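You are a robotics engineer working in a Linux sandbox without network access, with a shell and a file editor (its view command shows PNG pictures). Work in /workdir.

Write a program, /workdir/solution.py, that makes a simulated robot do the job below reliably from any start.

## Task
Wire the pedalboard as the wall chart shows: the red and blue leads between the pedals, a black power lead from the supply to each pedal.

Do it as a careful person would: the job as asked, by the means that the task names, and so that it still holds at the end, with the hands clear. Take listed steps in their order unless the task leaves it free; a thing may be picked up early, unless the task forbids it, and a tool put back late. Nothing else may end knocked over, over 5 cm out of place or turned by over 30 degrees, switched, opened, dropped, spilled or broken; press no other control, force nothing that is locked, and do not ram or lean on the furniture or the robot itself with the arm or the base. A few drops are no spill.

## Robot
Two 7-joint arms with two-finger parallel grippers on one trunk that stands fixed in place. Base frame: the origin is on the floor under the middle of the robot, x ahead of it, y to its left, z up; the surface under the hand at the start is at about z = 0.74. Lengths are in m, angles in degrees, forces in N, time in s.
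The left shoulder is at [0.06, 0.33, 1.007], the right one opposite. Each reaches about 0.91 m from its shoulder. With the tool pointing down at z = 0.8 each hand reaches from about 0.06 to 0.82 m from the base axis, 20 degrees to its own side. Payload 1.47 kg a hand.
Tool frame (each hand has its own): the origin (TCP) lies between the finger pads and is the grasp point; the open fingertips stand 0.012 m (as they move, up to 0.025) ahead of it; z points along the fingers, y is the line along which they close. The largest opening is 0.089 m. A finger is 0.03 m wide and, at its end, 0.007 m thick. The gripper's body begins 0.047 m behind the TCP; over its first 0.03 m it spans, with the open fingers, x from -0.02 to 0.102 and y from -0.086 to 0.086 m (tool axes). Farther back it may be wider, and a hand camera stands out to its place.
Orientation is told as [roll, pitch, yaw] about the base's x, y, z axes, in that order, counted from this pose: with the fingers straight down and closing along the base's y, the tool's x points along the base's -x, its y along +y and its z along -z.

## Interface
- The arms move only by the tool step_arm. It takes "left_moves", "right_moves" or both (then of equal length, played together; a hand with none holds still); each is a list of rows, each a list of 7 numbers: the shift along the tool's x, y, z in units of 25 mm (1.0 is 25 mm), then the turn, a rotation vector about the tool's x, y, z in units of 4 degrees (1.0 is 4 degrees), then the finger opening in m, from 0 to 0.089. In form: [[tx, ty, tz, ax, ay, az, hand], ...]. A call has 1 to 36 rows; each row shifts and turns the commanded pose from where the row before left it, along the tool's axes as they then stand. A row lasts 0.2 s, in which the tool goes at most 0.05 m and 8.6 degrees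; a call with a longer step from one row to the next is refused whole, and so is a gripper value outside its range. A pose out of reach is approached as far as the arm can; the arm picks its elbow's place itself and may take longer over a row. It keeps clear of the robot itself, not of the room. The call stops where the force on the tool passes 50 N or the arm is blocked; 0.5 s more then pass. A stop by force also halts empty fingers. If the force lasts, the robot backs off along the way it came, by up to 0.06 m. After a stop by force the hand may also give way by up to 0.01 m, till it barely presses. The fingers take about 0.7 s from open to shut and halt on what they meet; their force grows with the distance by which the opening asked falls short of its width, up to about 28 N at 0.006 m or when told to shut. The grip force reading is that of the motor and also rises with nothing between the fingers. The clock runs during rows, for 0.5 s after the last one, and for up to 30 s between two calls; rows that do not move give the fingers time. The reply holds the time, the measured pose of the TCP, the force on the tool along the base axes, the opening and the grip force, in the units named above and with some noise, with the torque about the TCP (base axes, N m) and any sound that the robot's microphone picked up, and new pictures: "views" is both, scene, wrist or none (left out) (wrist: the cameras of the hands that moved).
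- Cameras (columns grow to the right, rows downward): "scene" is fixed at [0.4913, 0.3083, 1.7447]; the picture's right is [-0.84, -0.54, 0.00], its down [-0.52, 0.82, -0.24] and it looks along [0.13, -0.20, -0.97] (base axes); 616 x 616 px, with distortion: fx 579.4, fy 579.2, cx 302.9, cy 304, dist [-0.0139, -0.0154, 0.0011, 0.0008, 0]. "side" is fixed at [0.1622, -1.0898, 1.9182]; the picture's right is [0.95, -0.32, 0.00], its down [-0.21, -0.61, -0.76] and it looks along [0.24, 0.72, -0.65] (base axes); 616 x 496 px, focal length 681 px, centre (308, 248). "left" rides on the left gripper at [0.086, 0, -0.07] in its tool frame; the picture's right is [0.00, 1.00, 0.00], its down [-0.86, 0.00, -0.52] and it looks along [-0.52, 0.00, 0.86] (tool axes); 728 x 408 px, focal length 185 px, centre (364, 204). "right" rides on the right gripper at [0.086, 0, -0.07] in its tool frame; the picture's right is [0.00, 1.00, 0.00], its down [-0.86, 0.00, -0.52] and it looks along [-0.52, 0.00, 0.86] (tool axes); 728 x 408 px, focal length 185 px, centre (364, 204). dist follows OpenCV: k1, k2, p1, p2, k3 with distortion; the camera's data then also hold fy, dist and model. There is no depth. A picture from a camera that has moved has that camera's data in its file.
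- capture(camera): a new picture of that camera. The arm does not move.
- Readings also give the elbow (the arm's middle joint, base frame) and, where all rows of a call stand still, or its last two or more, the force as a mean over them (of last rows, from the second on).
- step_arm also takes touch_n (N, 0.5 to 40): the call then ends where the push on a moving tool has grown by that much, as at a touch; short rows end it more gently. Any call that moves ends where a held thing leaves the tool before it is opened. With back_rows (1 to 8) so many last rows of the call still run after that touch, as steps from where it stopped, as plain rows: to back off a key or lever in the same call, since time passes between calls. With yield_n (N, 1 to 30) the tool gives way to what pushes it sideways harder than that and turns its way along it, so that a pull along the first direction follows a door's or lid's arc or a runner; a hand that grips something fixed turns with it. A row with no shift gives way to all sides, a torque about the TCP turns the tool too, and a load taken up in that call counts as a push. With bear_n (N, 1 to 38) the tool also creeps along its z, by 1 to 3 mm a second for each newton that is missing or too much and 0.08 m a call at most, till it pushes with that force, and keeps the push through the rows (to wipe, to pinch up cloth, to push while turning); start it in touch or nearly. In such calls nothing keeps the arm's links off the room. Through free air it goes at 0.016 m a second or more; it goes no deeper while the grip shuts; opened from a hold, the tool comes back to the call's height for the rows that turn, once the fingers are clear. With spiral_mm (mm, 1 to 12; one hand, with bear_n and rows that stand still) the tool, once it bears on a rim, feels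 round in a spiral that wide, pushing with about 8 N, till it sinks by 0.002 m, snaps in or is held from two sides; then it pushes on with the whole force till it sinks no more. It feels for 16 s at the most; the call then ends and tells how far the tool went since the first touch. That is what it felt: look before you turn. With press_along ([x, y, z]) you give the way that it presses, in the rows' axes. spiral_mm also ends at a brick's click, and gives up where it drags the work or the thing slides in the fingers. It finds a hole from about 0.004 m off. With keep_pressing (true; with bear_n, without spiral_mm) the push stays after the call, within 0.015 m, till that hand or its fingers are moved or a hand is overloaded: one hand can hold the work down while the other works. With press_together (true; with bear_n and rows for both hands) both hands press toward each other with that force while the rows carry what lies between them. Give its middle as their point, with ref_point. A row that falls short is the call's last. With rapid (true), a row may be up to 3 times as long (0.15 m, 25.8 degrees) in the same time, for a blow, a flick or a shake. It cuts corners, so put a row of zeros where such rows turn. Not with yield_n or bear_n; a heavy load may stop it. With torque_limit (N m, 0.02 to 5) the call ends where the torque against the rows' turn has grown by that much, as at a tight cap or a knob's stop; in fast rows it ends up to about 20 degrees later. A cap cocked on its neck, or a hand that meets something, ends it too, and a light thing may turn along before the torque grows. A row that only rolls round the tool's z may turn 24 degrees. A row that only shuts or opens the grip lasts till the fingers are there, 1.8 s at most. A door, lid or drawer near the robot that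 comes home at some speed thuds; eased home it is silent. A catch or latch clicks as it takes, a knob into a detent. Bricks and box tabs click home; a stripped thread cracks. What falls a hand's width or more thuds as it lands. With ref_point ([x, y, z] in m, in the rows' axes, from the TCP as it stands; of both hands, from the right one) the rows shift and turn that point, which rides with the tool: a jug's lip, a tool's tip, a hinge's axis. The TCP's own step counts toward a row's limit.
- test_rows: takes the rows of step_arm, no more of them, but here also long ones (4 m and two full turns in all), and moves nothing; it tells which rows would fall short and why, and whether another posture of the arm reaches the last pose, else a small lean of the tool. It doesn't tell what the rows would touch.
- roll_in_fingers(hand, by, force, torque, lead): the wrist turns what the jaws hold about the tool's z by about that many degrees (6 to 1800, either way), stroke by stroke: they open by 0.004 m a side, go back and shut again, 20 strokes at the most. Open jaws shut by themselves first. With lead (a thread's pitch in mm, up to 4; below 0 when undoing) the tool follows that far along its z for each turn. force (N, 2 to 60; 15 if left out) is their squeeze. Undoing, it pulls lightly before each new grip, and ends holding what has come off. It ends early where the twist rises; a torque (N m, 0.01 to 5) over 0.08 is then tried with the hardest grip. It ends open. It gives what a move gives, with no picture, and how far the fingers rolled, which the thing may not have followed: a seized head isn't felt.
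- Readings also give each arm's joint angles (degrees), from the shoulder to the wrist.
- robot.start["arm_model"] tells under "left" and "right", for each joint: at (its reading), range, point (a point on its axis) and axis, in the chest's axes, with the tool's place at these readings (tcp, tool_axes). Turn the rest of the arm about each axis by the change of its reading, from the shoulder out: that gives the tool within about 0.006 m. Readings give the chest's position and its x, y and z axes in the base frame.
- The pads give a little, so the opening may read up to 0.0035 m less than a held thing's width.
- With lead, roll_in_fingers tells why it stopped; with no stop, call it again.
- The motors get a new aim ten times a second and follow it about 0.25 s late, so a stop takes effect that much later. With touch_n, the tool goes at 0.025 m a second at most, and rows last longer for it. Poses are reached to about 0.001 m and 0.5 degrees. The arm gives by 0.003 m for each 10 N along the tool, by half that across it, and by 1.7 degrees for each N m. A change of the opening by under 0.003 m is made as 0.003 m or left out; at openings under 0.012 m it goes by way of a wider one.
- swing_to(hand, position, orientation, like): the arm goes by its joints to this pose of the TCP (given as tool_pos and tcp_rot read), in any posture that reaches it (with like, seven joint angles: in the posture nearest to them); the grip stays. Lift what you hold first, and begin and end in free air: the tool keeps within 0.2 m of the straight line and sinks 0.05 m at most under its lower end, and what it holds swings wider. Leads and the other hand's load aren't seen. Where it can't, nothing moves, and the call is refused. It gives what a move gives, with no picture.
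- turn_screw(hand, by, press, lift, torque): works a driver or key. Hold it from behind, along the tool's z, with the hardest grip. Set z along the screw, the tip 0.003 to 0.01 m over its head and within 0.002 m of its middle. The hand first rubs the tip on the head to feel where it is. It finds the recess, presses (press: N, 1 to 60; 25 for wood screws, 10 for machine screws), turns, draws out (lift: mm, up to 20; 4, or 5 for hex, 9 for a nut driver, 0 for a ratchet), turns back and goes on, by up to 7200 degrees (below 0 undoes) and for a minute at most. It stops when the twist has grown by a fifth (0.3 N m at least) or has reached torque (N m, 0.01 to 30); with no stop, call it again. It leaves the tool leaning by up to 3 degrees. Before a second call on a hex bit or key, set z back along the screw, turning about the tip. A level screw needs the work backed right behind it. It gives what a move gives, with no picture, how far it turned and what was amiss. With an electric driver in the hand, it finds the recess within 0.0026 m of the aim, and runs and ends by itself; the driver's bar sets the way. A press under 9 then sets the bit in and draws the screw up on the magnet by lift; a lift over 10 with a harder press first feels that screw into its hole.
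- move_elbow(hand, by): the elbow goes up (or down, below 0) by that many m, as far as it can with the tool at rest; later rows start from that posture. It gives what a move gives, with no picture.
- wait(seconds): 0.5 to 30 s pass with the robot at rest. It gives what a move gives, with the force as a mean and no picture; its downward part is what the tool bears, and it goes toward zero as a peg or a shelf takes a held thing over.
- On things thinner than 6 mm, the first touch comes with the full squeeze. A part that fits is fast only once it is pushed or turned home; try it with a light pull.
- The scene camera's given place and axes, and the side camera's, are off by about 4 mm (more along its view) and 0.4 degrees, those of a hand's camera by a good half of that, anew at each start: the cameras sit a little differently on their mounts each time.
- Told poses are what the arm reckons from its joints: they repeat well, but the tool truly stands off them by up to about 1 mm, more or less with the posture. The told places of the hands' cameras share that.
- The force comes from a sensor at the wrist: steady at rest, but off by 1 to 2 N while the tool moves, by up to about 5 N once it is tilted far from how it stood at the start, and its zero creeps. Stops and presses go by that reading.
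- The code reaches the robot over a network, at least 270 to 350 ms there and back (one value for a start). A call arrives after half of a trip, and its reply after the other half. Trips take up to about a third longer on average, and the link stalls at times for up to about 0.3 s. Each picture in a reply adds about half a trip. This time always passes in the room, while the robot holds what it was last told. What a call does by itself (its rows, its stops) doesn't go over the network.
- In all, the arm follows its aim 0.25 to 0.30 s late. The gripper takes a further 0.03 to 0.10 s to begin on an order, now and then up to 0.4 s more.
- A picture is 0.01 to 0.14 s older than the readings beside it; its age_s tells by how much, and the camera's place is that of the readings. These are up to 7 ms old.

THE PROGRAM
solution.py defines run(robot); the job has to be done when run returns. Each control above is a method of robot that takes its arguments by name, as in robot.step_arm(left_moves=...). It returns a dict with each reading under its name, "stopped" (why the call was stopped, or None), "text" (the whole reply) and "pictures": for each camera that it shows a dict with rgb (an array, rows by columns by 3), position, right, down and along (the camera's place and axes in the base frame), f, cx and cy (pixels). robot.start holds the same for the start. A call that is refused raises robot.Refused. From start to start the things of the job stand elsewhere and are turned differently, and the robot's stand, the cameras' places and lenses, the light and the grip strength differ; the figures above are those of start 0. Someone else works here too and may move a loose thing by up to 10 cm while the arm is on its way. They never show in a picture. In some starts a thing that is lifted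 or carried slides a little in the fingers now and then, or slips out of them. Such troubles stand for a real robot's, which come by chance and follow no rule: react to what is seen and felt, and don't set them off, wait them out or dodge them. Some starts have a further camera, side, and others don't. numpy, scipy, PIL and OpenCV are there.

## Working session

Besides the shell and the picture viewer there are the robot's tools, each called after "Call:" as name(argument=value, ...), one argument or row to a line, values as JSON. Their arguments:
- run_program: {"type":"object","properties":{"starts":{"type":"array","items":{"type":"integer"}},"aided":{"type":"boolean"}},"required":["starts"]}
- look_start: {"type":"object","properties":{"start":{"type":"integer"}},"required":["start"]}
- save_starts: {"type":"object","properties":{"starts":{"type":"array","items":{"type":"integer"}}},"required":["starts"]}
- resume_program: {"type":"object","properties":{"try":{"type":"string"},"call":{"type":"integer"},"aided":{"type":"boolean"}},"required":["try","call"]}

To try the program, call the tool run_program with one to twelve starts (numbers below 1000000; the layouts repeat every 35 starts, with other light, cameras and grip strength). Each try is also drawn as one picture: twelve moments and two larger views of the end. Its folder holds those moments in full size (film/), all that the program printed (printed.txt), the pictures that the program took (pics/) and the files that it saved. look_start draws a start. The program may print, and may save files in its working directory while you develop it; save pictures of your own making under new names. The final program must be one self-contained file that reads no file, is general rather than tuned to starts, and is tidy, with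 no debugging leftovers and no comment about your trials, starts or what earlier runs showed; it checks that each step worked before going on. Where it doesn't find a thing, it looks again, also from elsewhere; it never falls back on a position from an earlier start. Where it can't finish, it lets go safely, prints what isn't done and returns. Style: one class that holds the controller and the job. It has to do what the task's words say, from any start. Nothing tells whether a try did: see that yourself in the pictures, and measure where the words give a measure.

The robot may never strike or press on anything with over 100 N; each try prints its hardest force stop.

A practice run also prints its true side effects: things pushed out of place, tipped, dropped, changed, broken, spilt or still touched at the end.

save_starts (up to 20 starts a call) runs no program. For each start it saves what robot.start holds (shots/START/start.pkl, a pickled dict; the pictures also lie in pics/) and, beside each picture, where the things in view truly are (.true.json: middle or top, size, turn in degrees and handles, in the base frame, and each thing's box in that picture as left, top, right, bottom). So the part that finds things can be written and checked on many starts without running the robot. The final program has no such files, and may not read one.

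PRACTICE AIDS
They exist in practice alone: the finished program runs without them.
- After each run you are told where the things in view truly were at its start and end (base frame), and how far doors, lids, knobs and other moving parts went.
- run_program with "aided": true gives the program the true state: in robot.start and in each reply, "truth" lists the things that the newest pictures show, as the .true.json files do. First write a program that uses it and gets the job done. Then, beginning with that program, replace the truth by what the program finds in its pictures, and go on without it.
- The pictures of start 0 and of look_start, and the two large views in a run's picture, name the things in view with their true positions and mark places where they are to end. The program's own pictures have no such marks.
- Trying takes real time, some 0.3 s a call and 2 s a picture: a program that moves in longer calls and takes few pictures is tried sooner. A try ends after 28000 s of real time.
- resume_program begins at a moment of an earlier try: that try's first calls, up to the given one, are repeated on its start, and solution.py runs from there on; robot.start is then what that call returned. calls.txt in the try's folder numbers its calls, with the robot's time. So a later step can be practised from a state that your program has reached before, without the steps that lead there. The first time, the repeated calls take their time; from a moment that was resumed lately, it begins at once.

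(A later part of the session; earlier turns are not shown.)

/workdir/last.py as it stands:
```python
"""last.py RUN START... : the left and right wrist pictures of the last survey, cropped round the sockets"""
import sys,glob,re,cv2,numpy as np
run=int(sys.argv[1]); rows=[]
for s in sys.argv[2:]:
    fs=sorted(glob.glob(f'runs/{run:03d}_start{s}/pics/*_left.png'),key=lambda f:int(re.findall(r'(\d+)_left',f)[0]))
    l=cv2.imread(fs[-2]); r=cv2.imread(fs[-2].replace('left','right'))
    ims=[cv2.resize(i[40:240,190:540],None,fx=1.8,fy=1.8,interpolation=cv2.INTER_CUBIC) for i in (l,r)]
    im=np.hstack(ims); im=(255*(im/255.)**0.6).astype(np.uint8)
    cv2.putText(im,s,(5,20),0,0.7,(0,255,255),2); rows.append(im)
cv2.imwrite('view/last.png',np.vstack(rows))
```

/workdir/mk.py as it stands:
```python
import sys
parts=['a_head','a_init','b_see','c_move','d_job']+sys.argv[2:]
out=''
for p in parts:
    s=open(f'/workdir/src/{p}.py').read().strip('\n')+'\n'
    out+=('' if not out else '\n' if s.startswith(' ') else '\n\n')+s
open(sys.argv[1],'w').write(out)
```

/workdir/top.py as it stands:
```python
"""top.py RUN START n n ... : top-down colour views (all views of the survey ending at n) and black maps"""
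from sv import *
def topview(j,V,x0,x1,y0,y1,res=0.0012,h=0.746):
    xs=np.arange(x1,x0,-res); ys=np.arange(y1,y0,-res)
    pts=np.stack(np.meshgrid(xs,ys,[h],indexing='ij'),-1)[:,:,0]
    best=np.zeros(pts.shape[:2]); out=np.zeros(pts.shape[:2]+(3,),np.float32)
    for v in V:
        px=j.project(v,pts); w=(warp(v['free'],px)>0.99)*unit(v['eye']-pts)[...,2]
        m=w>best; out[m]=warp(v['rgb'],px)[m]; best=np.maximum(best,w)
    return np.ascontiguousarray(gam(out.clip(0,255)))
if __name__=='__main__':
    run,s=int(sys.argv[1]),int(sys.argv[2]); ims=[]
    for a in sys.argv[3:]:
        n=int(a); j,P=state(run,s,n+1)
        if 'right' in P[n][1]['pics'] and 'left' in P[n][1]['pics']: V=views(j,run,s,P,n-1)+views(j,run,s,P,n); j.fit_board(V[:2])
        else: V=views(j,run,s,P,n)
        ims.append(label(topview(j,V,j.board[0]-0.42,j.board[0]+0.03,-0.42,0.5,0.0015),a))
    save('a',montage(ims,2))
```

View /workdir/runs/047_start732/film.png

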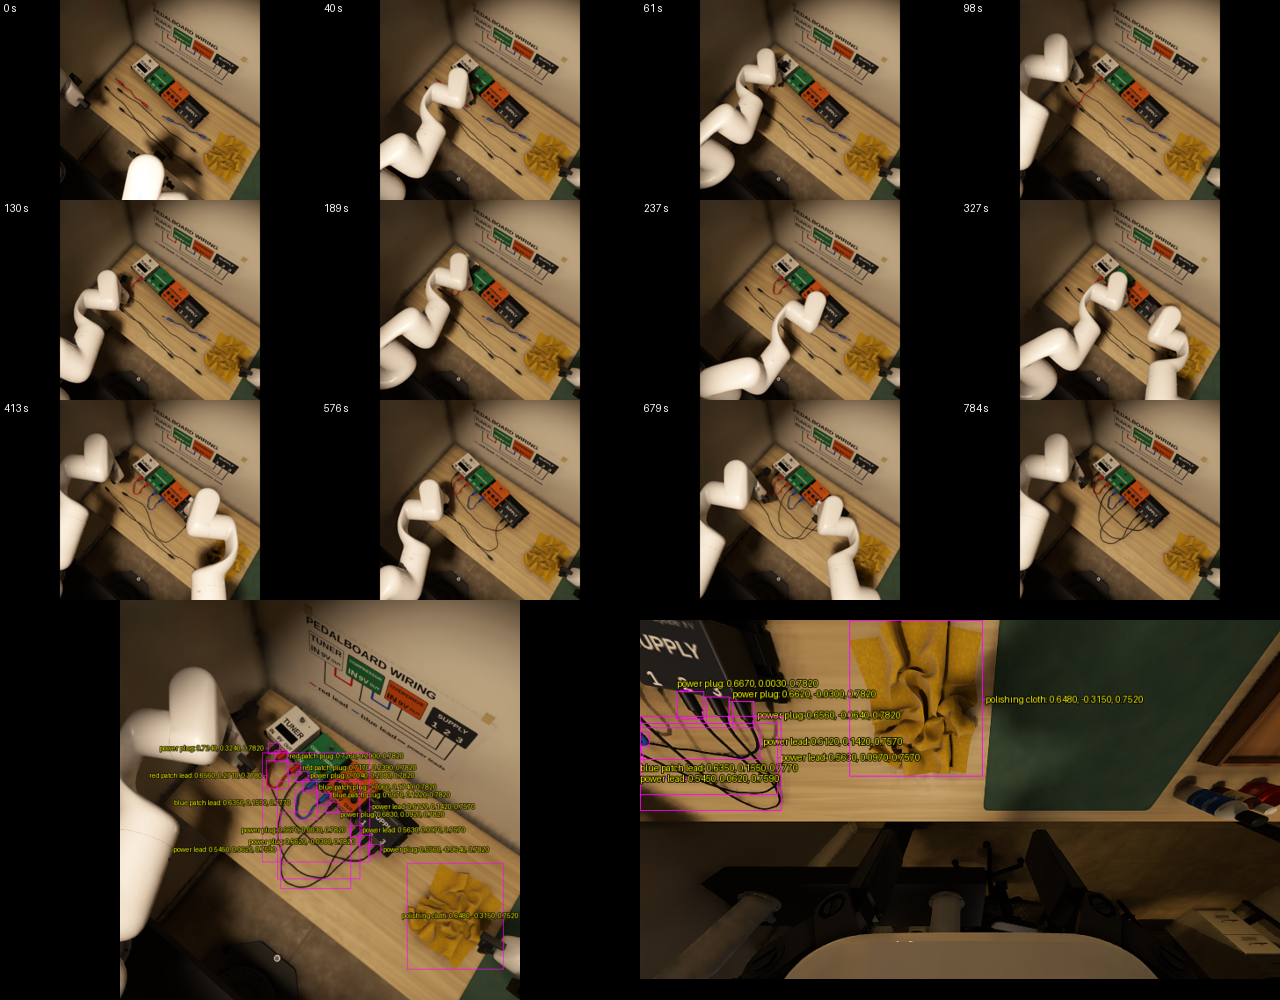

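Call:
run_program(
  starts=[35003,70006,105009,140012,175015,210018,245021,280024,315027,350030,385033,420034],
)

```text
start 35003: the program ran to its end; ended at 729 s after 296 calls; force stops 0; side effects: none; picture: runs/048_start35003/film.png
truly, at the start (base frame, m): red patch lead middle [0.637, 0.273, 0.744]; red patch plug middle [0.637, 0.381, 0.747], turned -2.0 degrees; red patch plug middle [0.637, 0.165, 0.747], turned -5.0 degrees; blue patch lead middle [0.637, -0.07, 0.744]; blue patch plug middle [0.648, 0.037, 0.747], turned -8.0 degrees; blue patch plug middle [0.626, -0.178, 0.747], turned -11.0 degrees; power lead middle [0.559, 0.057, 0.742]; power plug middle [0.584, 0.312, 0.746], turned -6.0 degrees; power plug middle [0.532, -0.197, 0.746], turned 174.0 degrees; power lead middle [0.536, 0.124, 0.742]; power plug middle [0.549, 0.379, 0.746], turned -3.0 degrees; power plug middle [0.522, -0.131, 0.746], turned 177.0 degrees; power lead middle [0.453, 0.163, 0.742]; power plug middle [0.454, 0.418, 0.746], turned -1.0 degrees; power plug middle [0.449, -0.093, 0.746], turned 179.0 degrees
truly, at the end (base frame, m): red patch lead middle [0.627, 0.194, 0.777]; red patch plug middle [0.696, 0.183, 0.782], turned 98.0 degrees; red patch plug middle [0.688, 0.235, 0.782], turned 106.0 degrees; blue patch lead middle [0.645, 0.078, 0.777]; blue patch plug middle [0.706, 0.118, 0.782], turned -79.0 degrees; blue patch plug middle [0.714, 0.067, 0.782], turned -82.0 degrees; power lead middle [0.625, 0.059, 0.757]; power plug middle [0.675, 0.266, 0.782], turned -80.0 degrees; power plug middle [0.734, -0.123, 0.782], turned -86.0 degrees; power lead middle [0.591, 0.007, 0.758]; power plug middle [0.693, 0.15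, 0.782], turned -80.0 degrees; power plug middle [0.729, -0.09, 0.782], turned -85.0 degrees; power lead middle [0.587, -0.033, 0.759]; power plug middle [0.71, 0.033, 0.782], turned -81.0 degrees; power plug middle [0.724, -0.056, 0.782], turned -82.0 degrees; polishing cloth middle [0.647, -0.315, 0.752], its own corners [[0.598, -0.215, 0.742], [0.542, -0.39, 0.741], [0.746, -0.408, 0.741], [0.739, -0.222, 0.741]], 44% lying open
All ten plugs are home.

start 70006: the program ran to its end; ended at 1068 s after 433 calls; force stops 1, the hardest at 50 N; side effects: none; picture: runs/048_start70006/film.png
truly, at the start (base frame, m): red patch lead middle [0.615, 0.268, 0.744]; red patch plug middle [0.624, 0.375, 0.747], turned -7.0 degrees; red patch plug middle [0.607, 0.16, 0.747], turned -10.0 degrees; blue patch lead middle [0.624, -0.054, 0.744]; blue patch plug middle [0.623, 0.054, 0.747], turned -1.0 degrees; blue patch plug middle [0.626, -0.162, 0.747], turned -5.0 degrees; power lead middle [0.572, 0.057, 0.742]; power plug middle [0.589, 0.312, 0.746], turned -4.0 degrees; power plug middle [0.551, -0.198, 0.746], turned 176.0 degrees; power lead middle [0.532, 0.157, 0.742]; power plug middle [0.538, 0.413, 0.746], turned -2.0 degrees; power plug middle [0.524, -0.099, 0.746], turned 178.0 degrees; power lead middle [0.479, 0.023, 0.742]; power plug middle [0.478, 0.279, 0.746], turned 0.0 degrees; power plug middle [0.477, -0.233, 0.746], turned 180.0 degrees; pedalboard middle [0.742, 0.145, 0.778], turned -93.0 degrees
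truly, at the end (base frame, m): red patch lead middle [0.624, 0.27, 0.777]; red patch plug middle [0.689, 0.244, 0.782], turned 86.0 degrees; red patch plug middle [0.692, 0.296, 0.782], turned 89.0 degrees; blue patch lead middle [0.617, 0.151, 0.777]; blue patch plug middle [0.685, 0.178, 0.782], turned 79.0 degrees; blue patch plug middle [0.682, 0.126, 0.782], turned -94.0 degrees; power lead middle [0.595, 0.136, 0.757]; power plug middle [0.686, 0.329, 0.782], turned -91.0 degrees; power plug middle [0.662, -0.064, 0.782], turned 150.0 degrees; power lead middle [0.551, 0.087, 0.757]; power plug middle [0.679, 0.211, 0.782], turned -89.0 degrees; power plug middle [0.664, -0.03, 0.782], turned 95.0 degrees; power lead middle [0.539, 0.04, 0.759]; power plug middle [0.672, 0.094, 0.782], turned -91.0 degrees; power plug middle [0.666, 0.004, 0.782], turned -95.0 degrees; polishing cloth middle [0.647, -0.315, 0.752], its own corners [[0.598, -0.215, 0.742], [0.542, -0.39, 0.741], [0.746, -0.408, 0.741], [0.739, -0.222, 0.741]], 44% lying open
Setback: the fingers landed on something beside the red plug
Setback: the fingers landed on something beside the black plug
Setback: the black plug is no longer there
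All ten plugs are home.

start 105009: the program ran to its end; ended at 749 s after 290 calls; force stops 0; side effects: none; picture: runs/048_start105009/film.png
truly, at the start (base frame, m): red patch lead middle [0.608, 0.29, 0.744]; red patch plug middle [0.607, 0.398, 0.747], turned -2.0 degrees; red patch plug middle [0.608, 0.182, 0.747], turned -5.0 degrees; blue patch lead middle [0.589, 0.032, 0.744]; blue patch plug middle [0.572, 0.139, 0.747], turned 6.0 degrees; blue patch plug middle [0.605, -0.075, 0.747], turned 3.0 degrees; power lead middle [0.53, 0.137, 0.742]; power plug middle [0.524, 0.393, 0.746], turned 1.0 degrees; power plug middle [0.533, -0.119, 0.746], turned -179.0 degrees; power lead middle [0.482, 0.126, 0.742]; power plug middle [0.475, 0.381, 0.746], turned 1.0 degrees; power plug middle [0.487, -0.13, 0.746], turned -179.0 degrees; power lead middle [0.442, 0.044, 0.742]; power plug middle [0.413, 0.298, 0.746], turned 6.0 degrees; power plug middle [0.467, -0.211, 0.746], turned -174.0 degrees; polishing cloth middle [0.598, -0.315, 0.752], its own corners [[0.548, -0.215, 0.742], [0.492, -0.389, 0.741], [0.696, -0.408, 0.741], [0.689, -0.222, 0.741]], 44% lying open
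truly, at the end (base frame, m): red patch lead middle [0.595, 0.218, 0.777]; red patch plug middle [0.662, 0.201, 0.782], turned 93.0 degrees; red patch plug middle [0.66, 0.253, 0.782], turned 101.0 degrees; blue patch lead middle [0.601, 0.101, 0.777]; blue patch plug middle [0.666, 0.136, 0.782], turned 88.0 degrees; blue patch plug middle [0.669, 0.083, 0.782], turned -87.0 degrees; power lead middle [0.581, 0.084, 0.757]; power plug middle [0.65, 0.286, 0.782], turned -81.0 degrees; power plug middle [0.671, -0.107, 0.782], turned -94.0 degrees; power lead middle [0.541, 0.035, 0.757]; power plug middle [0.656, 0.168, 0.782], turned -83.0 degrees; power plug middle [0.669, -0.074, 0.782], turned -98.0 degrees; power lead middle [0.535, -0.014, 0.758]; power plug middle [0.662, 0.05, 0.782], turned -84.0 degrees; power plug middle [0.667, -0.04, 0.782], turned 136.0 degrees; polishing cloth middle [0.598, -0.315, 0.752], its own corners [[0.548, -0.215, 0.742], [0.492, -0.389, 0.741], [0.696, -0.408, 0.741], [0.689, -0.222, 0.741]], 44% lying open
All ten plugs are home.

start 140012: the program ran to its end; ended at 793 s after 318 calls; force stops 0; side effects: none; picture: runs/048_start140012/film.png
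truly, at the start (base frame, m): red patch lead middle [0.57, 0.276, 0.744]; red patch plug middle [0.57, 0.384, 0.747], turned -2.0 degrees; red patch plug middle [0.57, 0.168, 0.747], turned -5.0 degrees; blue patch lead middle [0.616, -0.076, 0.744]; blue patch plug middle [0.593, 0.03, 0.747], turned 17.0 degrees; blue patch plug middle [0.64, -0.181, 0.747], turned 10.0 degrees; power lead middle [0.524, 0.185, 0.742]; power plug middle [0.524, 0.441, 0.746], turned 0.0 degrees; power plug middle [0.521, -0.071, 0.746], turned 180.0 degrees; power lead middle [0.593, 0.072, 0.742]; power plug middle [0.624, 0.325, 0.746], turned -7.0 degrees; power plug middle [0.56, -0.181, 0.746], turned 173.0 degrees; power lead middle [0.464, 0.103, 0.742]; power plug middle [0.418, 0.354, 0.746], turned 10.0 degrees; power plug middle [0.508, -0.15, 0.746], turned -170.0 degrees
truly, at the end (base frame, m): red patch lead middle [0.595, 0.242, 0.777]; red patch plug middle [0.663, 0.227, 0.782], turned 95.0 degrees; red patch plug middle [0.658, 0.279, 0.782], turned 96.0 degrees; blue patch lead middle [0.604, 0.125, 0.777]; blue patch plug middle [0.668, 0.161, 0.782], turned 30.0 degrees; blue patch plug middle [0.673, 0.109, 0.782], turned -86.0 degrees; power lead middle [0.586, 0.104, 0.757]; power plug middle [0.647, 0.311, 0.782], turned -78.0 degrees; power plug middle [0.681, -0.081, 0.782], turned 104.0 degrees; power lead middle [0.599, 0.049, 0.756]; power plug middle [0.657, 0.193, 0.782], turned -84.0 degrees; power plug middle [0.678, -0.048, 0.782], turned -126.0 degrees; power lead middle [0.541, 0.013, 0.758]; power plug middle [0.667, 0.076, 0.782], turned -75.0 degrees; power plug middle [0.675, -0.014, 0.782], turned 142.0 degrees; polishing cloth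 middle [0.598, -0.315, 0.752], its own corners [[0.548, -0.215, 0.742], [0.492, -0.389, 0.741], [0.696, -0.408, 0.741], [0.689, -0.222, 0.741]], 44% lying open
All ten plugs are home.

start 175015: the program ran to its end; ended at 850 s after 330 calls; force stops 0; side effects: none; picture: runs/048_start175015/film.png
truly, at the start (base frame, m): red patch lead middle [0.577, 0.278, 0.744]; red patch plug middle [0.585, 0.385, 0.747], turned -6.0 degrees; red patch plug middle [0.569, 0.17, 0.747], turned -10.0 degrees; blue patch lead middle [0.561, -0.057, 0.744]; blue patch plug middle [0.559, 0.05, 0.747], turned -1.0 degrees; blue patch plug middle [0.564, -0.165, 0.747], turned -4.0 degrees; power lead middle [0.505, 0.068, 0.742]; power plug middle [0.503, 0.323, 0.746], turned 2.0 degrees; power plug middle [0.513, -0.188, 0.746], turned -179.0 degrees; power lead middle [0.528, 0.146, 0.743]; power plug middle [0.549, 0.401, 0.746], turned -5.0 degrees; power plug middle [0.505, -0.109, 0.746], turned 178.0 degrees; power lead middle [0.461, 0.146, 0.742]; power plug middle [0.478, 0.401, 0.746], turned -4.0 degrees; power plug middle [0.442, -0.109, 0.746], turned 176.0 degrees; polishing cloth middle [0.597, -0.315, 0.752], its own corners [[0.548, -0.215, 0.742], [0.492, -0.39, 0.741], [0.696, -0.408, 0.741], [0.689, -0.222, 0.741]], 44% lying open
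truly, at the end (base frame, m): red patch lead middle [0.568, 0.259, 0.777]; red patch plug middle [0.637, 0.245, 0.782], turned 96.0 degrees; red patch plug middle [0.631, 0.297, 0.782], turned 100.0 degrees; blue patch lead middle [0.582, 0.141, 0.777]; blue patch plug middle [0.644, 0.18, 0.782], turned -76.0 degrees; blue patch plug middle [0.65, 0.128, 0.782], turned -84.0 degrees; power lead middle [0.561, 0.121, 0.758]; power plug middle [0.619, 0.329, 0.782], turned -81.0 degrees; power plug middle [0.664, -0.062, 0.782], turned -92.0 degrees; power lead middle [0.552, 0.105, 0.759]; power plug middle [0.632, 0.212, 0.782], turned 97.0 degrees; power plug middle [0.66, -0.029, 0.782], turned 91.0 degrees; power lead middle [0.521, 0.033, 0.759]; power plug middle [0.646, 0.094, 0.782], turned -83.0 degrees; power plug middle [0.656, 0.005, 0.782], turned 117.0 degrees; polishing cloth middle [0.597, -0.315, 0.752], its own corners [[0.548, -0.215, 0.742], [0.492, -0.39, 0.741], [0.696, -0.408, 0.741], [0.689, -0.222, 0.741]], 44% lying open
All ten plugs are home.

start 210018: the program ran to its end; ended at 749 s after 294 calls; force stops 0; side effects: none; picture: runs/048_start210018/film.png
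truly, at the start (base frame, m): red patch lead middle [0.638, 0.269, 0.744]; red patch plug middle [0.636, 0.377, 0.747], turned -1.0 degrees; red patch plug middle [0.639, 0.161, 0.747], turned -5.0 degrees; blue patch lead middle [0.6, 0.065, 0.749]; blue patch plug middle [0.541, 0.156, 0.747], turned 32.0 degrees; blue patch plug middle [0.653, -0.028, 0.747], turned -149.0 degrees; power lead middle [0.579, 0.135, 0.742]; power plug middle [0.547, 0.389, 0.746], turned 6.0 degrees; power plug middle [0.607, -0.12, 0.746], turned -169.0 degrees; power lead middle [0.44, 0.231, 0.743]; power plug middle [0.416, 0.486, 0.746], turned 6.0 degrees; power plug middle [0.465, -0.023, 0.746], turned -172.0 degrees; power lead middle [0.48, 0.205, 0.742]; power plug middle [0.529, 0.456, 0.746], turned -11.0 degrees; power plug middle [0.428, -0.045, 0.746], turned 169.0 degrees; pedalboard middle [0.738, 0.161, 0.778], turned -91.0 degrees
truly, at the end (base frame, m): red patch lead middle [0.608, 0.276, 0.777]; red patch plug middle [0.675, 0.255, 0.782], turned 90.0 degrees; red patch plug middle [0.675, 0.308, 0.782], turned 91.0 degrees; blue patch lead middle [0.607, 0.165, 0.782]; blue patch plug middle [0.675, 0.19, 0.782], turned -91.0 degrees; blue patch plug middle [0.674, 0.137, 0.782], turned -89.0 degrees; power lead middle [0.587, 0.143, 0.756]; power plug middle [0.665, -0.053, 0.782], turned -96.0 degrees; power lead middle [0.546, 0.077, 0.758]; power plug middle [0.666, 0.104, 0.782], turned 88.0 degrees; power plug middle [0.666, 0.014, 0.782], turned 91.0 degrees; power lead middle [0.544, 0.097, 0.758]; power plug middle [0.667, 0.222, 0.782], turned -88.0 degrees; power plug middle [0.665, -0.02, 0.782], turned -98.0 degrees; polishing cloth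 middle [0.597, -0.265, 0.752], its own corners [[0.548, -0.165, 0.742], [0.492, -0.34, 0.741], [0.696, -0.358, 0.741], [0.689, -0.172, 0.741]], 44% lying open; pedalboard middle [0.742, 0.16, 0.778], turned -90.0 degrees
All ten plugs are home.

start 245021: the program ran to its end; ended at 772 s after 310 calls; force stops 0; side effects: none; picture: runs/048_start245021/film.png
truly, at the start (base frame, m): red patch lead middle [0.613, 0.319, 0.744]; red patch plug middle [0.602, 0.426, 0.747], turned 4.0 degrees; red patch plug middle [0.623, 0.211, 0.747], turned -173.0 degrees; blue patch lead middle [0.585, -0.008, 0.744]; blue patch plug middle [0.6, 0.099, 0.747], turned -10.0 degrees; blue patch plug middle [0.57, -0.115, 0.747], turned -14.0 degrees; power lead middle [0.608, 0.076, 0.742]; power plug middle [0.605, 0.332, 0.746], turned -1.0 degrees; power plug middle [0.609, -0.18, 0.746], turned -180.0 degrees; power lead middle [0.542, 0.077, 0.742]; power plug middle [0.556, 0.332, 0.746], turned -3.0 degrees; power plug middle [0.525, -0.179, 0.746], turned 177.0 degrees; power lead middle [0.472, 0.157, 0.742]; power plug middle [0.488, 0.412, 0.746], turned -4.0 degrees; power plug middle [0.454, -0.098, 0.746], turned 176.0 degrees
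truly, at the end (base frame, m): red patch lead middle [0.591, 0.231, 0.778]; red patch plug middle [0.659, 0.214, 0.782], turned 94.0 degrees; red patch plug middle [0.655, 0.267, 0.782], turned 94.0 degrees; blue patch lead middle [0.599, 0.113, 0.778]; blue patch plug middle [0.663, 0.149, 0.782], turned 88.0 degrees; blue patch plug middle [0.666, 0.097, 0.782], turned -87.0 degrees; power lead middle [0.565, 0.051, 0.758]; power plug middle [0.652, 0.181, 0.782], turned 93.0 degrees; power plug middle [0.668, -0.061, 0.782], turned 94.0 degrees; power lead middle [0.576, 0.096, 0.758]; power plug middle [0.645, 0.299, 0.782], turned -84.0 degrees; power plug middle [0.67, -0.094, 0.782], turned -93.0 degrees; power lead middle [0.532, 0.008, 0.758]; power plug middle [0.66, 0.063, 0.782], turned -86.0 degrees; power plug middle [0.666, -0.026, 0.782], turned 109.0 degrees; polishing cloth middle [0.598, -0.315, 0.752], its own corners [[0.548, -0.215, 0.742], [0.492, -0.389, 0.741], [0.696, -0.408, 0.741], [0.689, -0.222, 0.741]], 44% lying open
All ten plugs are home.

start 280024: the program ran to its end; ended at 769 s after 307 calls; force stops 0; side effects: none; picture: runs/048_start280024/film.png
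truly, at the start (base frame, m): red patch lead middle [0.615, 0.314, 0.744]; red patch plug middle [0.622, 0.422, 0.747], turned -6.0 degrees; red patch plug middle [0.609, 0.206, 0.747], turned -9.0 degrees; blue patch lead middle [0.634, -0.013, 0.744]; blue patch plug middle [0.63, 0.095, 0.747], turned 0.0 degrees; blue patch plug middle [0.637, -0.121, 0.747], turned -3.0 degrees; power lead middle [0.577, 0.097, 0.742]; power plug middle [0.575, 0.353, 0.746], turned 0.0 degrees; power plug middle [0.577, -0.159, 0.746], turned -180.0 degrees; power lead middle [0.534, 0.113, 0.742]; power plug middle [0.535, 0.369, 0.746], turned -1.0 degrees; power plug middle [0.53, -0.143, 0.746], turned 179.0 degrees; power lead middle [0.486, 0.036, 0.742]; power plug middle [0.514, 0.29, 0.746], turned -7.0 degrees; power plug middle [0.455, -0.218, 0.746], turned 173.0 degrees
truly, at the end (base frame, m): red patch lead middle [0.622, 0.28, 0.777]; red patch plug middle [0.69, 0.264, 0.782], turned 95.0 degrees; red patch plug middle [0.685, 0.317, 0.782], turned 97.0 degrees; blue patch lead middle [0.632, 0.162, 0.777]; blue patch plug middle [0.695, 0.199, 0.782], turned -81.0 degrees; blue patch plug middle [0.7, 0.147, 0.782], turned -85.0 degrees; power lead middle [0.612, 0.145, 0.757]; power plug middle [0.674, 0.348, 0.782], turned -83.0 degrees; power plug middle [0.708, -0.044, 0.782], turned -88.0 degrees; power lead middle [0.575, 0.093, 0.756]; power plug middle [0.684, 0.231, 0.782], turned -76.0 degrees; power plug middle [0.705, -0.01, 0.782], turned 107.0 degrees; power lead middle [0.569, 0.047, 0.759]; power plug middle [0.695, 0.114, 0.782], turned -84.0 degrees; power plug middle [0.702, 0.024, 0.782], turned -87.0 degrees; polishing cloth middle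 [0.648, -0.315, 0.752], its own corners [[0.598, -0.215, 0.742], [0.542, -0.389, 0.741], [0.746, -0.408, 0.741], [0.739, -0.222, 0.741]], 44% lying open
All ten plugs are home.

start 315027: the program ran to its end; ended at 730 s after 290 calls; force stops 0; side effects: none; picture: runs/048_start315027/film.png
truly, at the start (base frame, m): red patch lead middle [0.617, 0.228, 0.744]; red patch plug middle [0.613, 0.336, 0.747], turned 0.0 degrees; red patch plug middle [0.621, 0.12, 0.747], turned -3.0 degrees; blue patch lead middle [0.569, 0.012, 0.744]; blue patch plug middle [0.554, 0.119, 0.747], turned -168.0 degrees; blue patch plug middle [0.584, -0.095, 0.747], turned 7.0 degrees; power lead middle [0.51, 0.036, 0.743]; power plug middle [0.526, 0.285, 0.746], turned 9.0 degrees; power plug middle [0.483, -0.216, 0.746], turned 176.0 degrees; power lead middle [0.538, 0.131, 0.743]; power plug middle [0.55, 0.379, 0.746], turned 13.0 degrees; power plug middle [0.506, -0.12, 0.746], turned 176.0 degrees; power lead middle [0.457, 0.134, 0.742]; power plug middle [0.466, 0.39, 0.746], turned -2.0 degrees; power plug middle [0.445, -0.121, 0.746], turned 178.0 degrees
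truly, at the end (base frame, m): red patch lead middle [0.588, 0.29, 0.777]; red patch plug middle [0.653, 0.324, 0.782], turned 90.0 degrees; red patch plug middle [0.656, 0.272, 0.782], turned -88.0 degrees; blue patch lead middle [0.594, 0.172, 0.777]; blue patch plug middle [0.659, 0.206, 0.782], turned -81.0 degrees; blue patch plug middle [0.661, 0.154, 0.782], turned -87.0 degrees; power lead middle [0.541, 0.088, 0.756]; power plug middle [0.649, 0.238, 0.782], turned -86.0 degrees; power plug middle [0.661, -0.003, 0.782], turned 97.0 degrees; power lead middle [0.571, 0.154, 0.763]; power plug middle [0.643, 0.356, 0.782], turned -84.0 degrees; power plug middle [0.662, -0.037, 0.782], turned -90.0 degrees; power lead middle [0.526, 0.064, 0.758]; power plug middle [0.655, 0.121, 0.782], turned -81.0 degrees; power plug middle [0.659, 0.031, 0.782], turned -92.0 degrees; polishing cloth middle [0.597, -0.315, 0.752], its own corners [[0.548, -0.215, 0.742], [0.492, -0.39, 0.741], [0.696, -0.408, 0.741], [0.689, -0.222, 0.741]], 44% lying open
All ten plugs are home.

start 350030: the program ran to its end; ended at 992 s after 384 calls; force stops 0; side effects: none; picture: runs/048_start350030/film.png
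truly, at the start (base frame, m): red patch lead middle [0.574, 0.338, 0.744]; red patch plug middle [0.574, 0.446, 0.747], turned -2.0 degrees; red patch plug middle [0.574, 0.23, 0.747], turned -5.0 degrees; blue patch lead middle [0.585, 0.025, 0.744]; blue patch plug middle [0.588, 0.133, 0.747], turned -4.0 degrees; blue patch plug middle [0.582, -0.083, 0.747], turned -7.0 degrees; power lead middle [0.523, 0.1, 0.742]; power plug middle [0.54, 0.355, 0.746], turned -4.0 degrees; power plug middle [0.5, -0.154, 0.746], turned 176.0 degrees; power lead middle [0.5, 0.224, 0.743]; power plug middle [0.484, 0.478, 0.746], turned 3.0 degrees; power plug middle [0.517, -0.031, 0.746], turned -169.0 degrees; power lead middle [0.435, 0.098, 0.742]; power plug middle [0.411, 0.352, 0.746], turned 5.0 degrees; power plug middle [0.457, -0.157, 0.746], turned -175.0 degrees; pedalboard middle [0.697, 0.156, 0.778], turned -87.0 degrees
truly, at the end (base frame, m): red patch lead middle [0.561, 0.267, 0.776]; red patch plug middle [0.628, 0.247, 0.782], turned 92.0 degrees; red patch plug middle [0.626, 0.299, 0.782], turned 98.0 degrees; blue patch lead middle [0.568, 0.147, 0.777]; blue patch plug middle [0.632, 0.181, 0.782], turned -85.0 degrees; blue patch plug middle [0.635, 0.129, 0.782], turned -87.0 degrees; power lead middle [0.482, 0.029, 0.751]; power plug middle [0.517, 0.226, 0.746], turned -31.0 degrees; power plug middle [0.635, -0.028, 0.782], turned 103.0 degrees; power lead middle [0.546, 0.126, 0.756]; power plug middle [0.615, 0.33, 0.782], turned -80.0 degrees; power plug middle [0.637, -0.062, 0.782], turned 96.0 degrees; power lead middle [0.431, 0.097, 0.742]; power plug middle [0.413, 0.35, 0.746], turned 10.0 degrees; power plug middle [0.458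, -0.156, 0.746], turned -173.0 degrees; polishing cloth middle [0.597, -0.265, 0.752], its own corners [[0.548, -0.165, 0.742], [0.492, -0.34, 0.741], [0.696, -0.358, 0.741], [0.689, -0.172, 0.741]], 44% lying open
Setback: the fingers landed on something beside the black plug
Setback: the fingers landed on something beside the black plug
Setback: the fingers landed on something beside the black plug
Setback: the fingers landed on something beside the black plug
Setback: the grip on the black cable is 0.0 mm wide
Setback: the black plug is no longer there
Setback: the black plug is no longer there
Setback: the grip on the black cable is 0.0 mm wide
Setback: the black plug is no longer there
Setback: the fingers landed on something beside the black plug
Not done: no plug is home in compressor 9V, supply 1, overdrive 9V

start 385033: the program ran to its end; ended at 828 s after 333 calls; force stops 0; side effects: none; picture: runs/048_start385033/film.png
truly, at the start (base frame, m): red patch lead middle [0.567, 0.263, 0.744]; red patch plug middle [0.57, 0.37, 0.747], turned -4.0 degrees; red patch plug middle [0.563, 0.155, 0.747], turned -7.0 degrees; blue patch lead middle [0.591, -0.07, 0.744]; blue patch plug middle [0.57, 0.036, 0.747], turned 9.0 degrees; blue patch plug middle [0.612, -0.176, 0.747], turned 6.0 degrees; power lead middle [0.516, 0.036, 0.742]; power plug middle [0.535, 0.29, 0.746], turned -4.0 degrees; power plug middle [0.492, -0.218, 0.746], turned 176.0 degrees; power lead middle [0.504, 0.18, 0.743]; power plug middle [0.5, 0.434, 0.746], turned 1.0 degrees; power plug middle [0.521, -0.073, 0.746], turned -165.0 degrees; power lead middle [0.398, 0.098, 0.742]; power plug middle [0.392, 0.354, 0.746], turned 1.0 degrees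; power plug middle [0.402, -0.158, 0.746], turned -179.0 degrees; pedalboard middle [0.708, 0.136, 0.778], turned -83.0 degrees
truly, at the end (base frame, m): red patch lead middle [0.562, 0.236, 0.777]; red patch plug middle [0.631, 0.222, 0.782], turned 97.0 degrees; red patch plug middle [0.625, 0.274, 0.782], turned 110.0 degrees; blue patch lead middle [0.577, 0.117, 0.777]; blue patch plug middle [0.639, 0.157, 0.782], turned -68.0 degrees; blue patch plug middle [0.645, 0.105, 0.782], turned -84.0 degrees; power lead middle [0.522, 0.046, 0.757]; power plug middle [0.627, 0.188, 0.782], turned -81.0 degrees; power plug middle [0.656, -0.052, 0.782], turned -94.0 degrees; power lead middle [0.559, 0.098, 0.756]; power plug middle [0.612, 0.305, 0.782], turned -81.0 degrees; power plug middle [0.66, -0.086, 0.782], turned -87.0 degrees; power lead middle [0.517, 0.005, 0.759]; power plug middle [0.641, 0.071, 0.782], turned -86.0 degrees; power plug middle [0.652, -0.018, 0.782], turned 112.0 degrees; polishing cloth middle [0.598, -0.315, 0.752], its own corners [[0.548, -0.215, 0.742], [0.492, -0.389, 0.741], [0.696, -0.408, 0.741], [0.689, -0.222, 0.741]], 44% lying open
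Setback: the fingers landed on something beside the black plug
Setback: the fingers landed on something beside the black plug
All ten plugs are home.

start 420034: the program ran to its end; ended at 709 s after 288 calls; force stops 0; side effects: none; picture: runs/048_start420034/film.png
truly, at the start (base frame, m): red patch lead middle [0.605, 0.28, 0.744]; red patch plug middle [0.602, 0.388, 0.747], turned -1.0 degrees; red patch plug middle [0.607, 0.172, 0.747], turned -4.0 degrees; blue patch lead middle [0.569, 0.018, 0.744]; blue patch plug middle [0.562, 0.126, 0.747], turned 2.0 degrees; blue patch plug middle [0.576, -0.09, 0.747], turned -1.0 degrees; power lead middle [0.512, 0.047, 0.742]; power plug middle [0.536, 0.301, 0.746], turned -5.0 degrees; power plug middle [0.486, -0.206, 0.746], turned 178.0 degrees; power lead middle [0.499, 0.136, 0.743]; power plug middle [0.503, 0.39, 0.746], turned 0.0 degrees; power plug middle [0.504, -0.117, 0.746], turned 180.0 degrees; power lead middle [0.44, 0.129, 0.742]; power plug middle [0.464, 0.384, 0.746], turned -6.0 degrees; power plug middle [0.414, -0.125, 0.746], turned 174.0 degrees; pedalboard middle [0.712, 0.177, 0.778], turned -90.0 degrees
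truly, at the end (base frame, m): red patch lead middle [0.58, 0.29, 0.777]; red patch plug middle [0.647, 0.27, 0.782], turned 90.0 degrees; red patch plug middle [0.646, 0.322, 0.782], turned -92.0 degrees; blue patch lead middle [0.582, 0.172, 0.777]; blue patch plug middle [0.648, 0.204, 0.782], turned -87.0 degrees; blue patch plug middle [0.649, 0.152, 0.782], turned -89.0 degrees; power lead middle [0.562, 0.154, 0.757]; power plug middle [0.637, 0.355, 0.782], turned -86.0 degrees; power plug middle [0.644, -0.039, 0.782], turned -93.0 degrees; power lead middle [0.556, 0.083, 0.756]; power plug middle [0.639, 0.237, 0.782], turned -88.0 degrees; power plug middle [0.644, -0.005, 0.782], turned -93.0 degrees; power lead middle [0.512, 0.065, 0.758]; power plug middle [0.641, 0.119, 0.782], turned -83.0 degrees; power plug middle [0.643, 0.029, 0.782], turned -91.0 degrees; polishing cloth middle [0.597, -0.315, 0.752], its own corners [[0.548, -0.215, 0.742], [0.492, -0.39, 0.741], [0.696, -0.408, 0.741], [0.689, -0.222, 0.741]], 44% lying open
All ten plugs are home.
```

```bash
cd /workdir; python last.py 48 210018 350030; cat top2.py; ls runs/048_start350030/pics | wc -l; ls runs/048_start350030/pics | grep -v json | tail -120 | tr '\n' ' '
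```

```text
"""top2.py RUN START first last : top views of the surveys of a run without logs"""
from top import *
import os,re
run,s=int(sys.argv[1]),int(sys.argv[2]); d=f'runs/{run:03d}_start{s}/pics/'
K=sorted({f.split('_')[0] for f in os.listdir(d)},key=int)
both=[k for k in K if os.path.exists(d+k+'_left.png') and os.path.exists(d+k+'_right.png')]
j=J()
def V(k): return j.views_of(dict(left_grip_width=0.089,right_grip_width=0.089,pictures={c:rp(run,s,f'{k}_{c}') for c in ('left','right')}))
j.board=j.search_board(V(both[0])); j.fit_board(V(both[1])+V(both[2]),True)
pairs=list(zip(both[3::2],both[4::2])); print(len(pairs),pairs); ims=[]
for i in range(int(sys.argv[3]),int(sys.argv[4])+1):
    W=V(pairs[i][0])+V(pairs[i][1]); j.fit_board(W[:2])
    ims.append(label(topview(j,W,j.board[0]-0.33,j.board[0],-0.25,0.47,0.0016),str(i)))
save('a',montage(ims,3))
298
105_right.png 106_left.png 106_right.png 109_left.png 110_left.png 116_left.png 137_left.png 137_right.png 138_left.png 138_right.png 140_left.png 142_left.png 148_left.png 167_left.png 167_right.png 168_left.png 168_right.png 170_right.png 171_right.png 178_left.png 180_left.png 182_left.png 183_right.png 203_left.png 203_right.png 204_left.png 204_right.png 206_left.png 207_left.png 213_left.png 232_left.png 232_right.png 233_left.png 233_right.png 236_right.png 237_right.png 243_left.png 245_left.png 248_left.png 249_right.png 267_left.png 267_right.png 268_left.png 268_right.png 270_left.png 271_left.png 278_left.png 278_right.png 279_left.png 279_right.png 292_left.png 292_right.png 293_left.png 293_right.png 295_left.png 296_left.png 303_left.png 303_right.png 304_left.png 304_right.png 317_left.png 317_right.png 318_left.png 318_right.png 320_left.png 321_left.png 327_left.png 327_right.png 328_left.png 328_right.png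 341_left.png 341_right.png 342_left.png 342_right.png 344_left.png 345_left.png 352_left.png 352_right.png 353_left.png 353_right.png 362_left.png 362_right.png 363_left.png 363_right.png 366_left.png 367_left.png 371_left.png 371_right.png 372_left.png 372_right.png 374_left.png 375_left.png 379_left.png 379_right.png 380_left.png 380_right.png 390_left.png 390_right.png 391_left.png 391_right.png 393_left.png 394_left.png 398_left.png 398_right.png 399_left.png 399_right.png 411_left.png 411_right.png 412_left.png 412_right.png 414_left.png 415_left.png 421_left.png 421_right.png 423_left.png 423_right.png 435_left.png 435_right.png 436_left.png 436_right.png 
```

```bash
cd /workdir; awk '{printf "%s:%s:%s ", $1,$2,substr($4,1,2)}' runs/048_start350030/calls.txt | tr ' ' '\n' | sed -n 170,384p | tr '\n' ' '
```

```text
170:448.1:st 171:449.6:st 172:451.1:st 173:454.6:st 174:456.9:st 175:458.5:st 176:465.7:st 177:466.8:st 178:470.9:st 179:472.8:st 180:473.9:st 181:475.0:st 182:476.2:st 183:477.4:st 184:478.5:st 185:479.6:st 186:481.0:st 187:483.3:st 188:485.6:st 189:486.9:sw 190:490.3:sw 191:493.7:st 192:497.0:st 193:500.4:st 194:502.9:st 195:506.6:st 196:508.2:st 197:512.5:st 198:514.0:st 199:516.4:st 200:518.4:st 201:518.7:ca 202:523.5:st 203:523.8:ca 204:528.1:st 205:528.5:ca 206:532.8:st 207:535.1:st 208:536.9:st 209:546.8:st 210:547.9:st 211:552.0:st 212:554.0:st 213:555.2:st 214:556.3:st 215:557.4:st 216:558.5:st 217:559.7:st 218:561.0:st 219:563.3:st 220:565.9:st 221:568.9:sw 222:571.6:sw 223:575.0:st 224:578.1:st 225:581.7:st 226:583.6:st 227:587.2:st 228:588.6:st 229:593.0:st 230:595.5:st 231:598.1:sw 232:599.3:sw 233:602.8:st 234:606.4:st 235:610.2:st 236:614.5:st 237:617.1:st 238:618.6:st 239:619.7:st 240:623.3:st 241:624.6:st 242:626.0:st 243:628.3:st 244:630.6:sw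 245:632.0:sw 246:634.5:st 247:637.1:st 248:640.6:st 249:642.9:st 250:646.6:st 251:648.1:st 252:652.4:st 253:654.7:st 254:657.5:sw 255:658.8:sw 256:661.3:st 257:663.7:st 258:667.4:st 259:671.8:st 260:674.2:st 261:675.7:st 262:676.9:st 263:680.7:st 264:681.9:st 265:683.2:st 266:685.5:st 267:688.1:sw 268:689.3:sw 269:692.9:st 270:696.1:st 271:699.5:st 272:701.4:st 273:705.1:st 274:706.5:st 275:711.0:st 276:713.5:st 277:716.2:sw 278:717.5:sw 279:720.8:st 280:724.2:st 281:727.9:st 282:732.6:st 283:734.9:st 284:736.2:st 285:737.3:st 286:740.0:st 287:741.1:st 288:742.4:st 289:744.8:st 290:747.4:sw 291:748.8:sw 292:751.3:st 293:753.6:st 294:757.0:st 295:759.1:st 296:762.5:st 297:764.1:st 298:768.4:st 299:770.9:st 300:773.4:sw 301:774.8:sw 302:778.3:st 303:781.6:st 304:785.6:st 305:790.5:st 306:793.1:st 307:794.4:st 308:795.7:st 309:798.2:st 310:800.9:sw 311:803.0:sw 312:805.5:st 313:808.1:st 314:811.6:st 315:813.6:st 316:817.0:st 317:819.2:st 318:821.4:sw 319:822.6:sw 320:825.3:st 321:827.7:st 322:831.2:st 323:833.2:st 324:836.8:st 325:839.0:st 326:841.1:sw 327:842.3:sw 328:845.0:st 329:848.2:st 330:851.9:st 331:856.7:st 332:859.4:st 333:860.8:st 334:862.1:st 335:864.6:st 336:867.3:sw 337:868.6:sw 338:871.9:st 339:874.5:st 340:878.6:st 341:880.8:st 342:884.5:st 343:886.7:st 344:889.4:sw 345:890.8:sw 346:894.1:st 347:897.1:st 348:900.6:st 349:905.9:st 350:908.2:st 351:909.7:st 352:910.8:st 353:915.9:st 354:917.2:st 355:919.6:st 356:922.3:sw 357:924.2:sw 358:926.9:st 359:929.4:st 360:932.9:st 361:934.6:st 362:938.3:st 363:939.7:st 364:943.8:st 365:946.1:st 366:949.0:sw 367:950.2:sw 368:953.6:st 369:956.9:st 370:960.9:st 371:965.0:st 372:967.3:st 373:968.6:st 374:969.9:st 375:973.2:st 376:974.3:st 377:975.6:st 378:978.0:st 379:980.3:sw 380:981.5:sw 381:984.0:st 382:987.1:st 383:989.8:sw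 384:992.2:sw 
```

View /workdir/view/last.png

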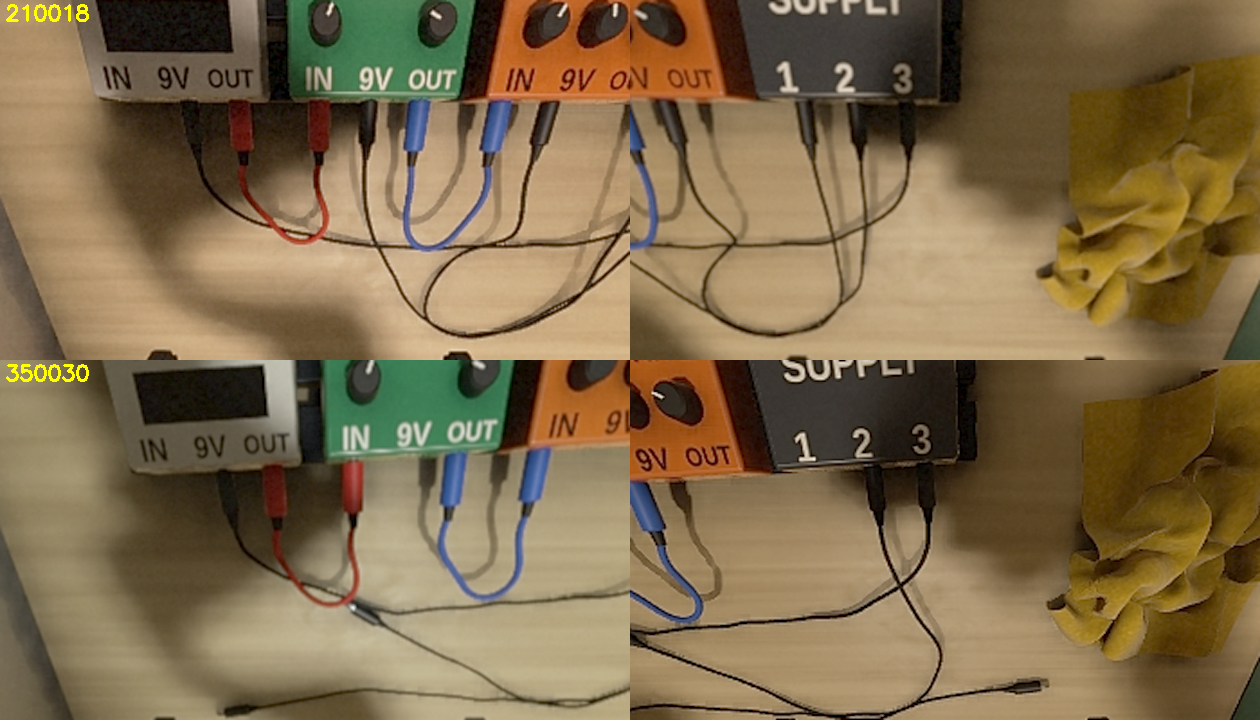

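```bash
cd /workdir; python mk.py job.py; cat top.py; python top2.py 48 350030 6 17
```

```text
"""top.py RUN START n n ... : top-down colour views (all views of the survey ending at n) and black maps"""
from sv import *
def topview(j,V,x0,x1,y0,y1,res=0.0012,h=0.746):
    xs=np.arange(x1,x0,-res); ys=np.arange(y1,y0,-res)
    pts=np.stack(np.meshgrid(xs,ys,[h],indexing='ij'),-1)[:,:,0]
    best=np.zeros(pts.shape[:2]); out=np.zeros(pts.shape[:2]+(3,),np.float32)
    for v in V:
        px=j.project(v,pts); w=(warp(v['free'],px)>0.99)*unit(v['eye']-pts)[...,2]
        m=w>best; out[m]=warp(v['rgb'],px)[m]; best=np.maximum(best,w)
    return np.ascontiguousarray(gam(out.clip(0,255)))
if __name__=='__main__':
    run,s=int(sys.argv[1]),int(sys.argv[2]); ims=[]
    for a in sys.argv[3:]:
        n=int(a); j,P=state(run,s,n+1)
        if 'right' in P[n][1]['pics'] and 'left' in P[n][1]['pics']: V=views(j,run,s,P,n-1)+views(j,run,s,P,n); j.fit_board(V[:2])
        else: V=views(j,run,s,P,n)
        ims.append(label(topview(j,V,j.board[0]-0.42,j.board[0]+0.03,-0.42,0.5,0.0015),a))
    save('a',montage(ims,2))
24 [('013', '014'), ('049', '050'), ('071', '072'), ('105', '106'), ('137', '138'), ('167', '168'), ('203', '204'), ('232', '233'), ('267', '268'), ('278', '279'), ('292', '293'), ('303', '304'), ('317', '318'), ('327', '328'), ('341', '342'), ('352', '353'), ('362', '363'), ('371', '372'), ('379', '380'), ('390', '391'), ('398', '399'), ('411', '412'), ('421', '423'), ('435', '436')]
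```

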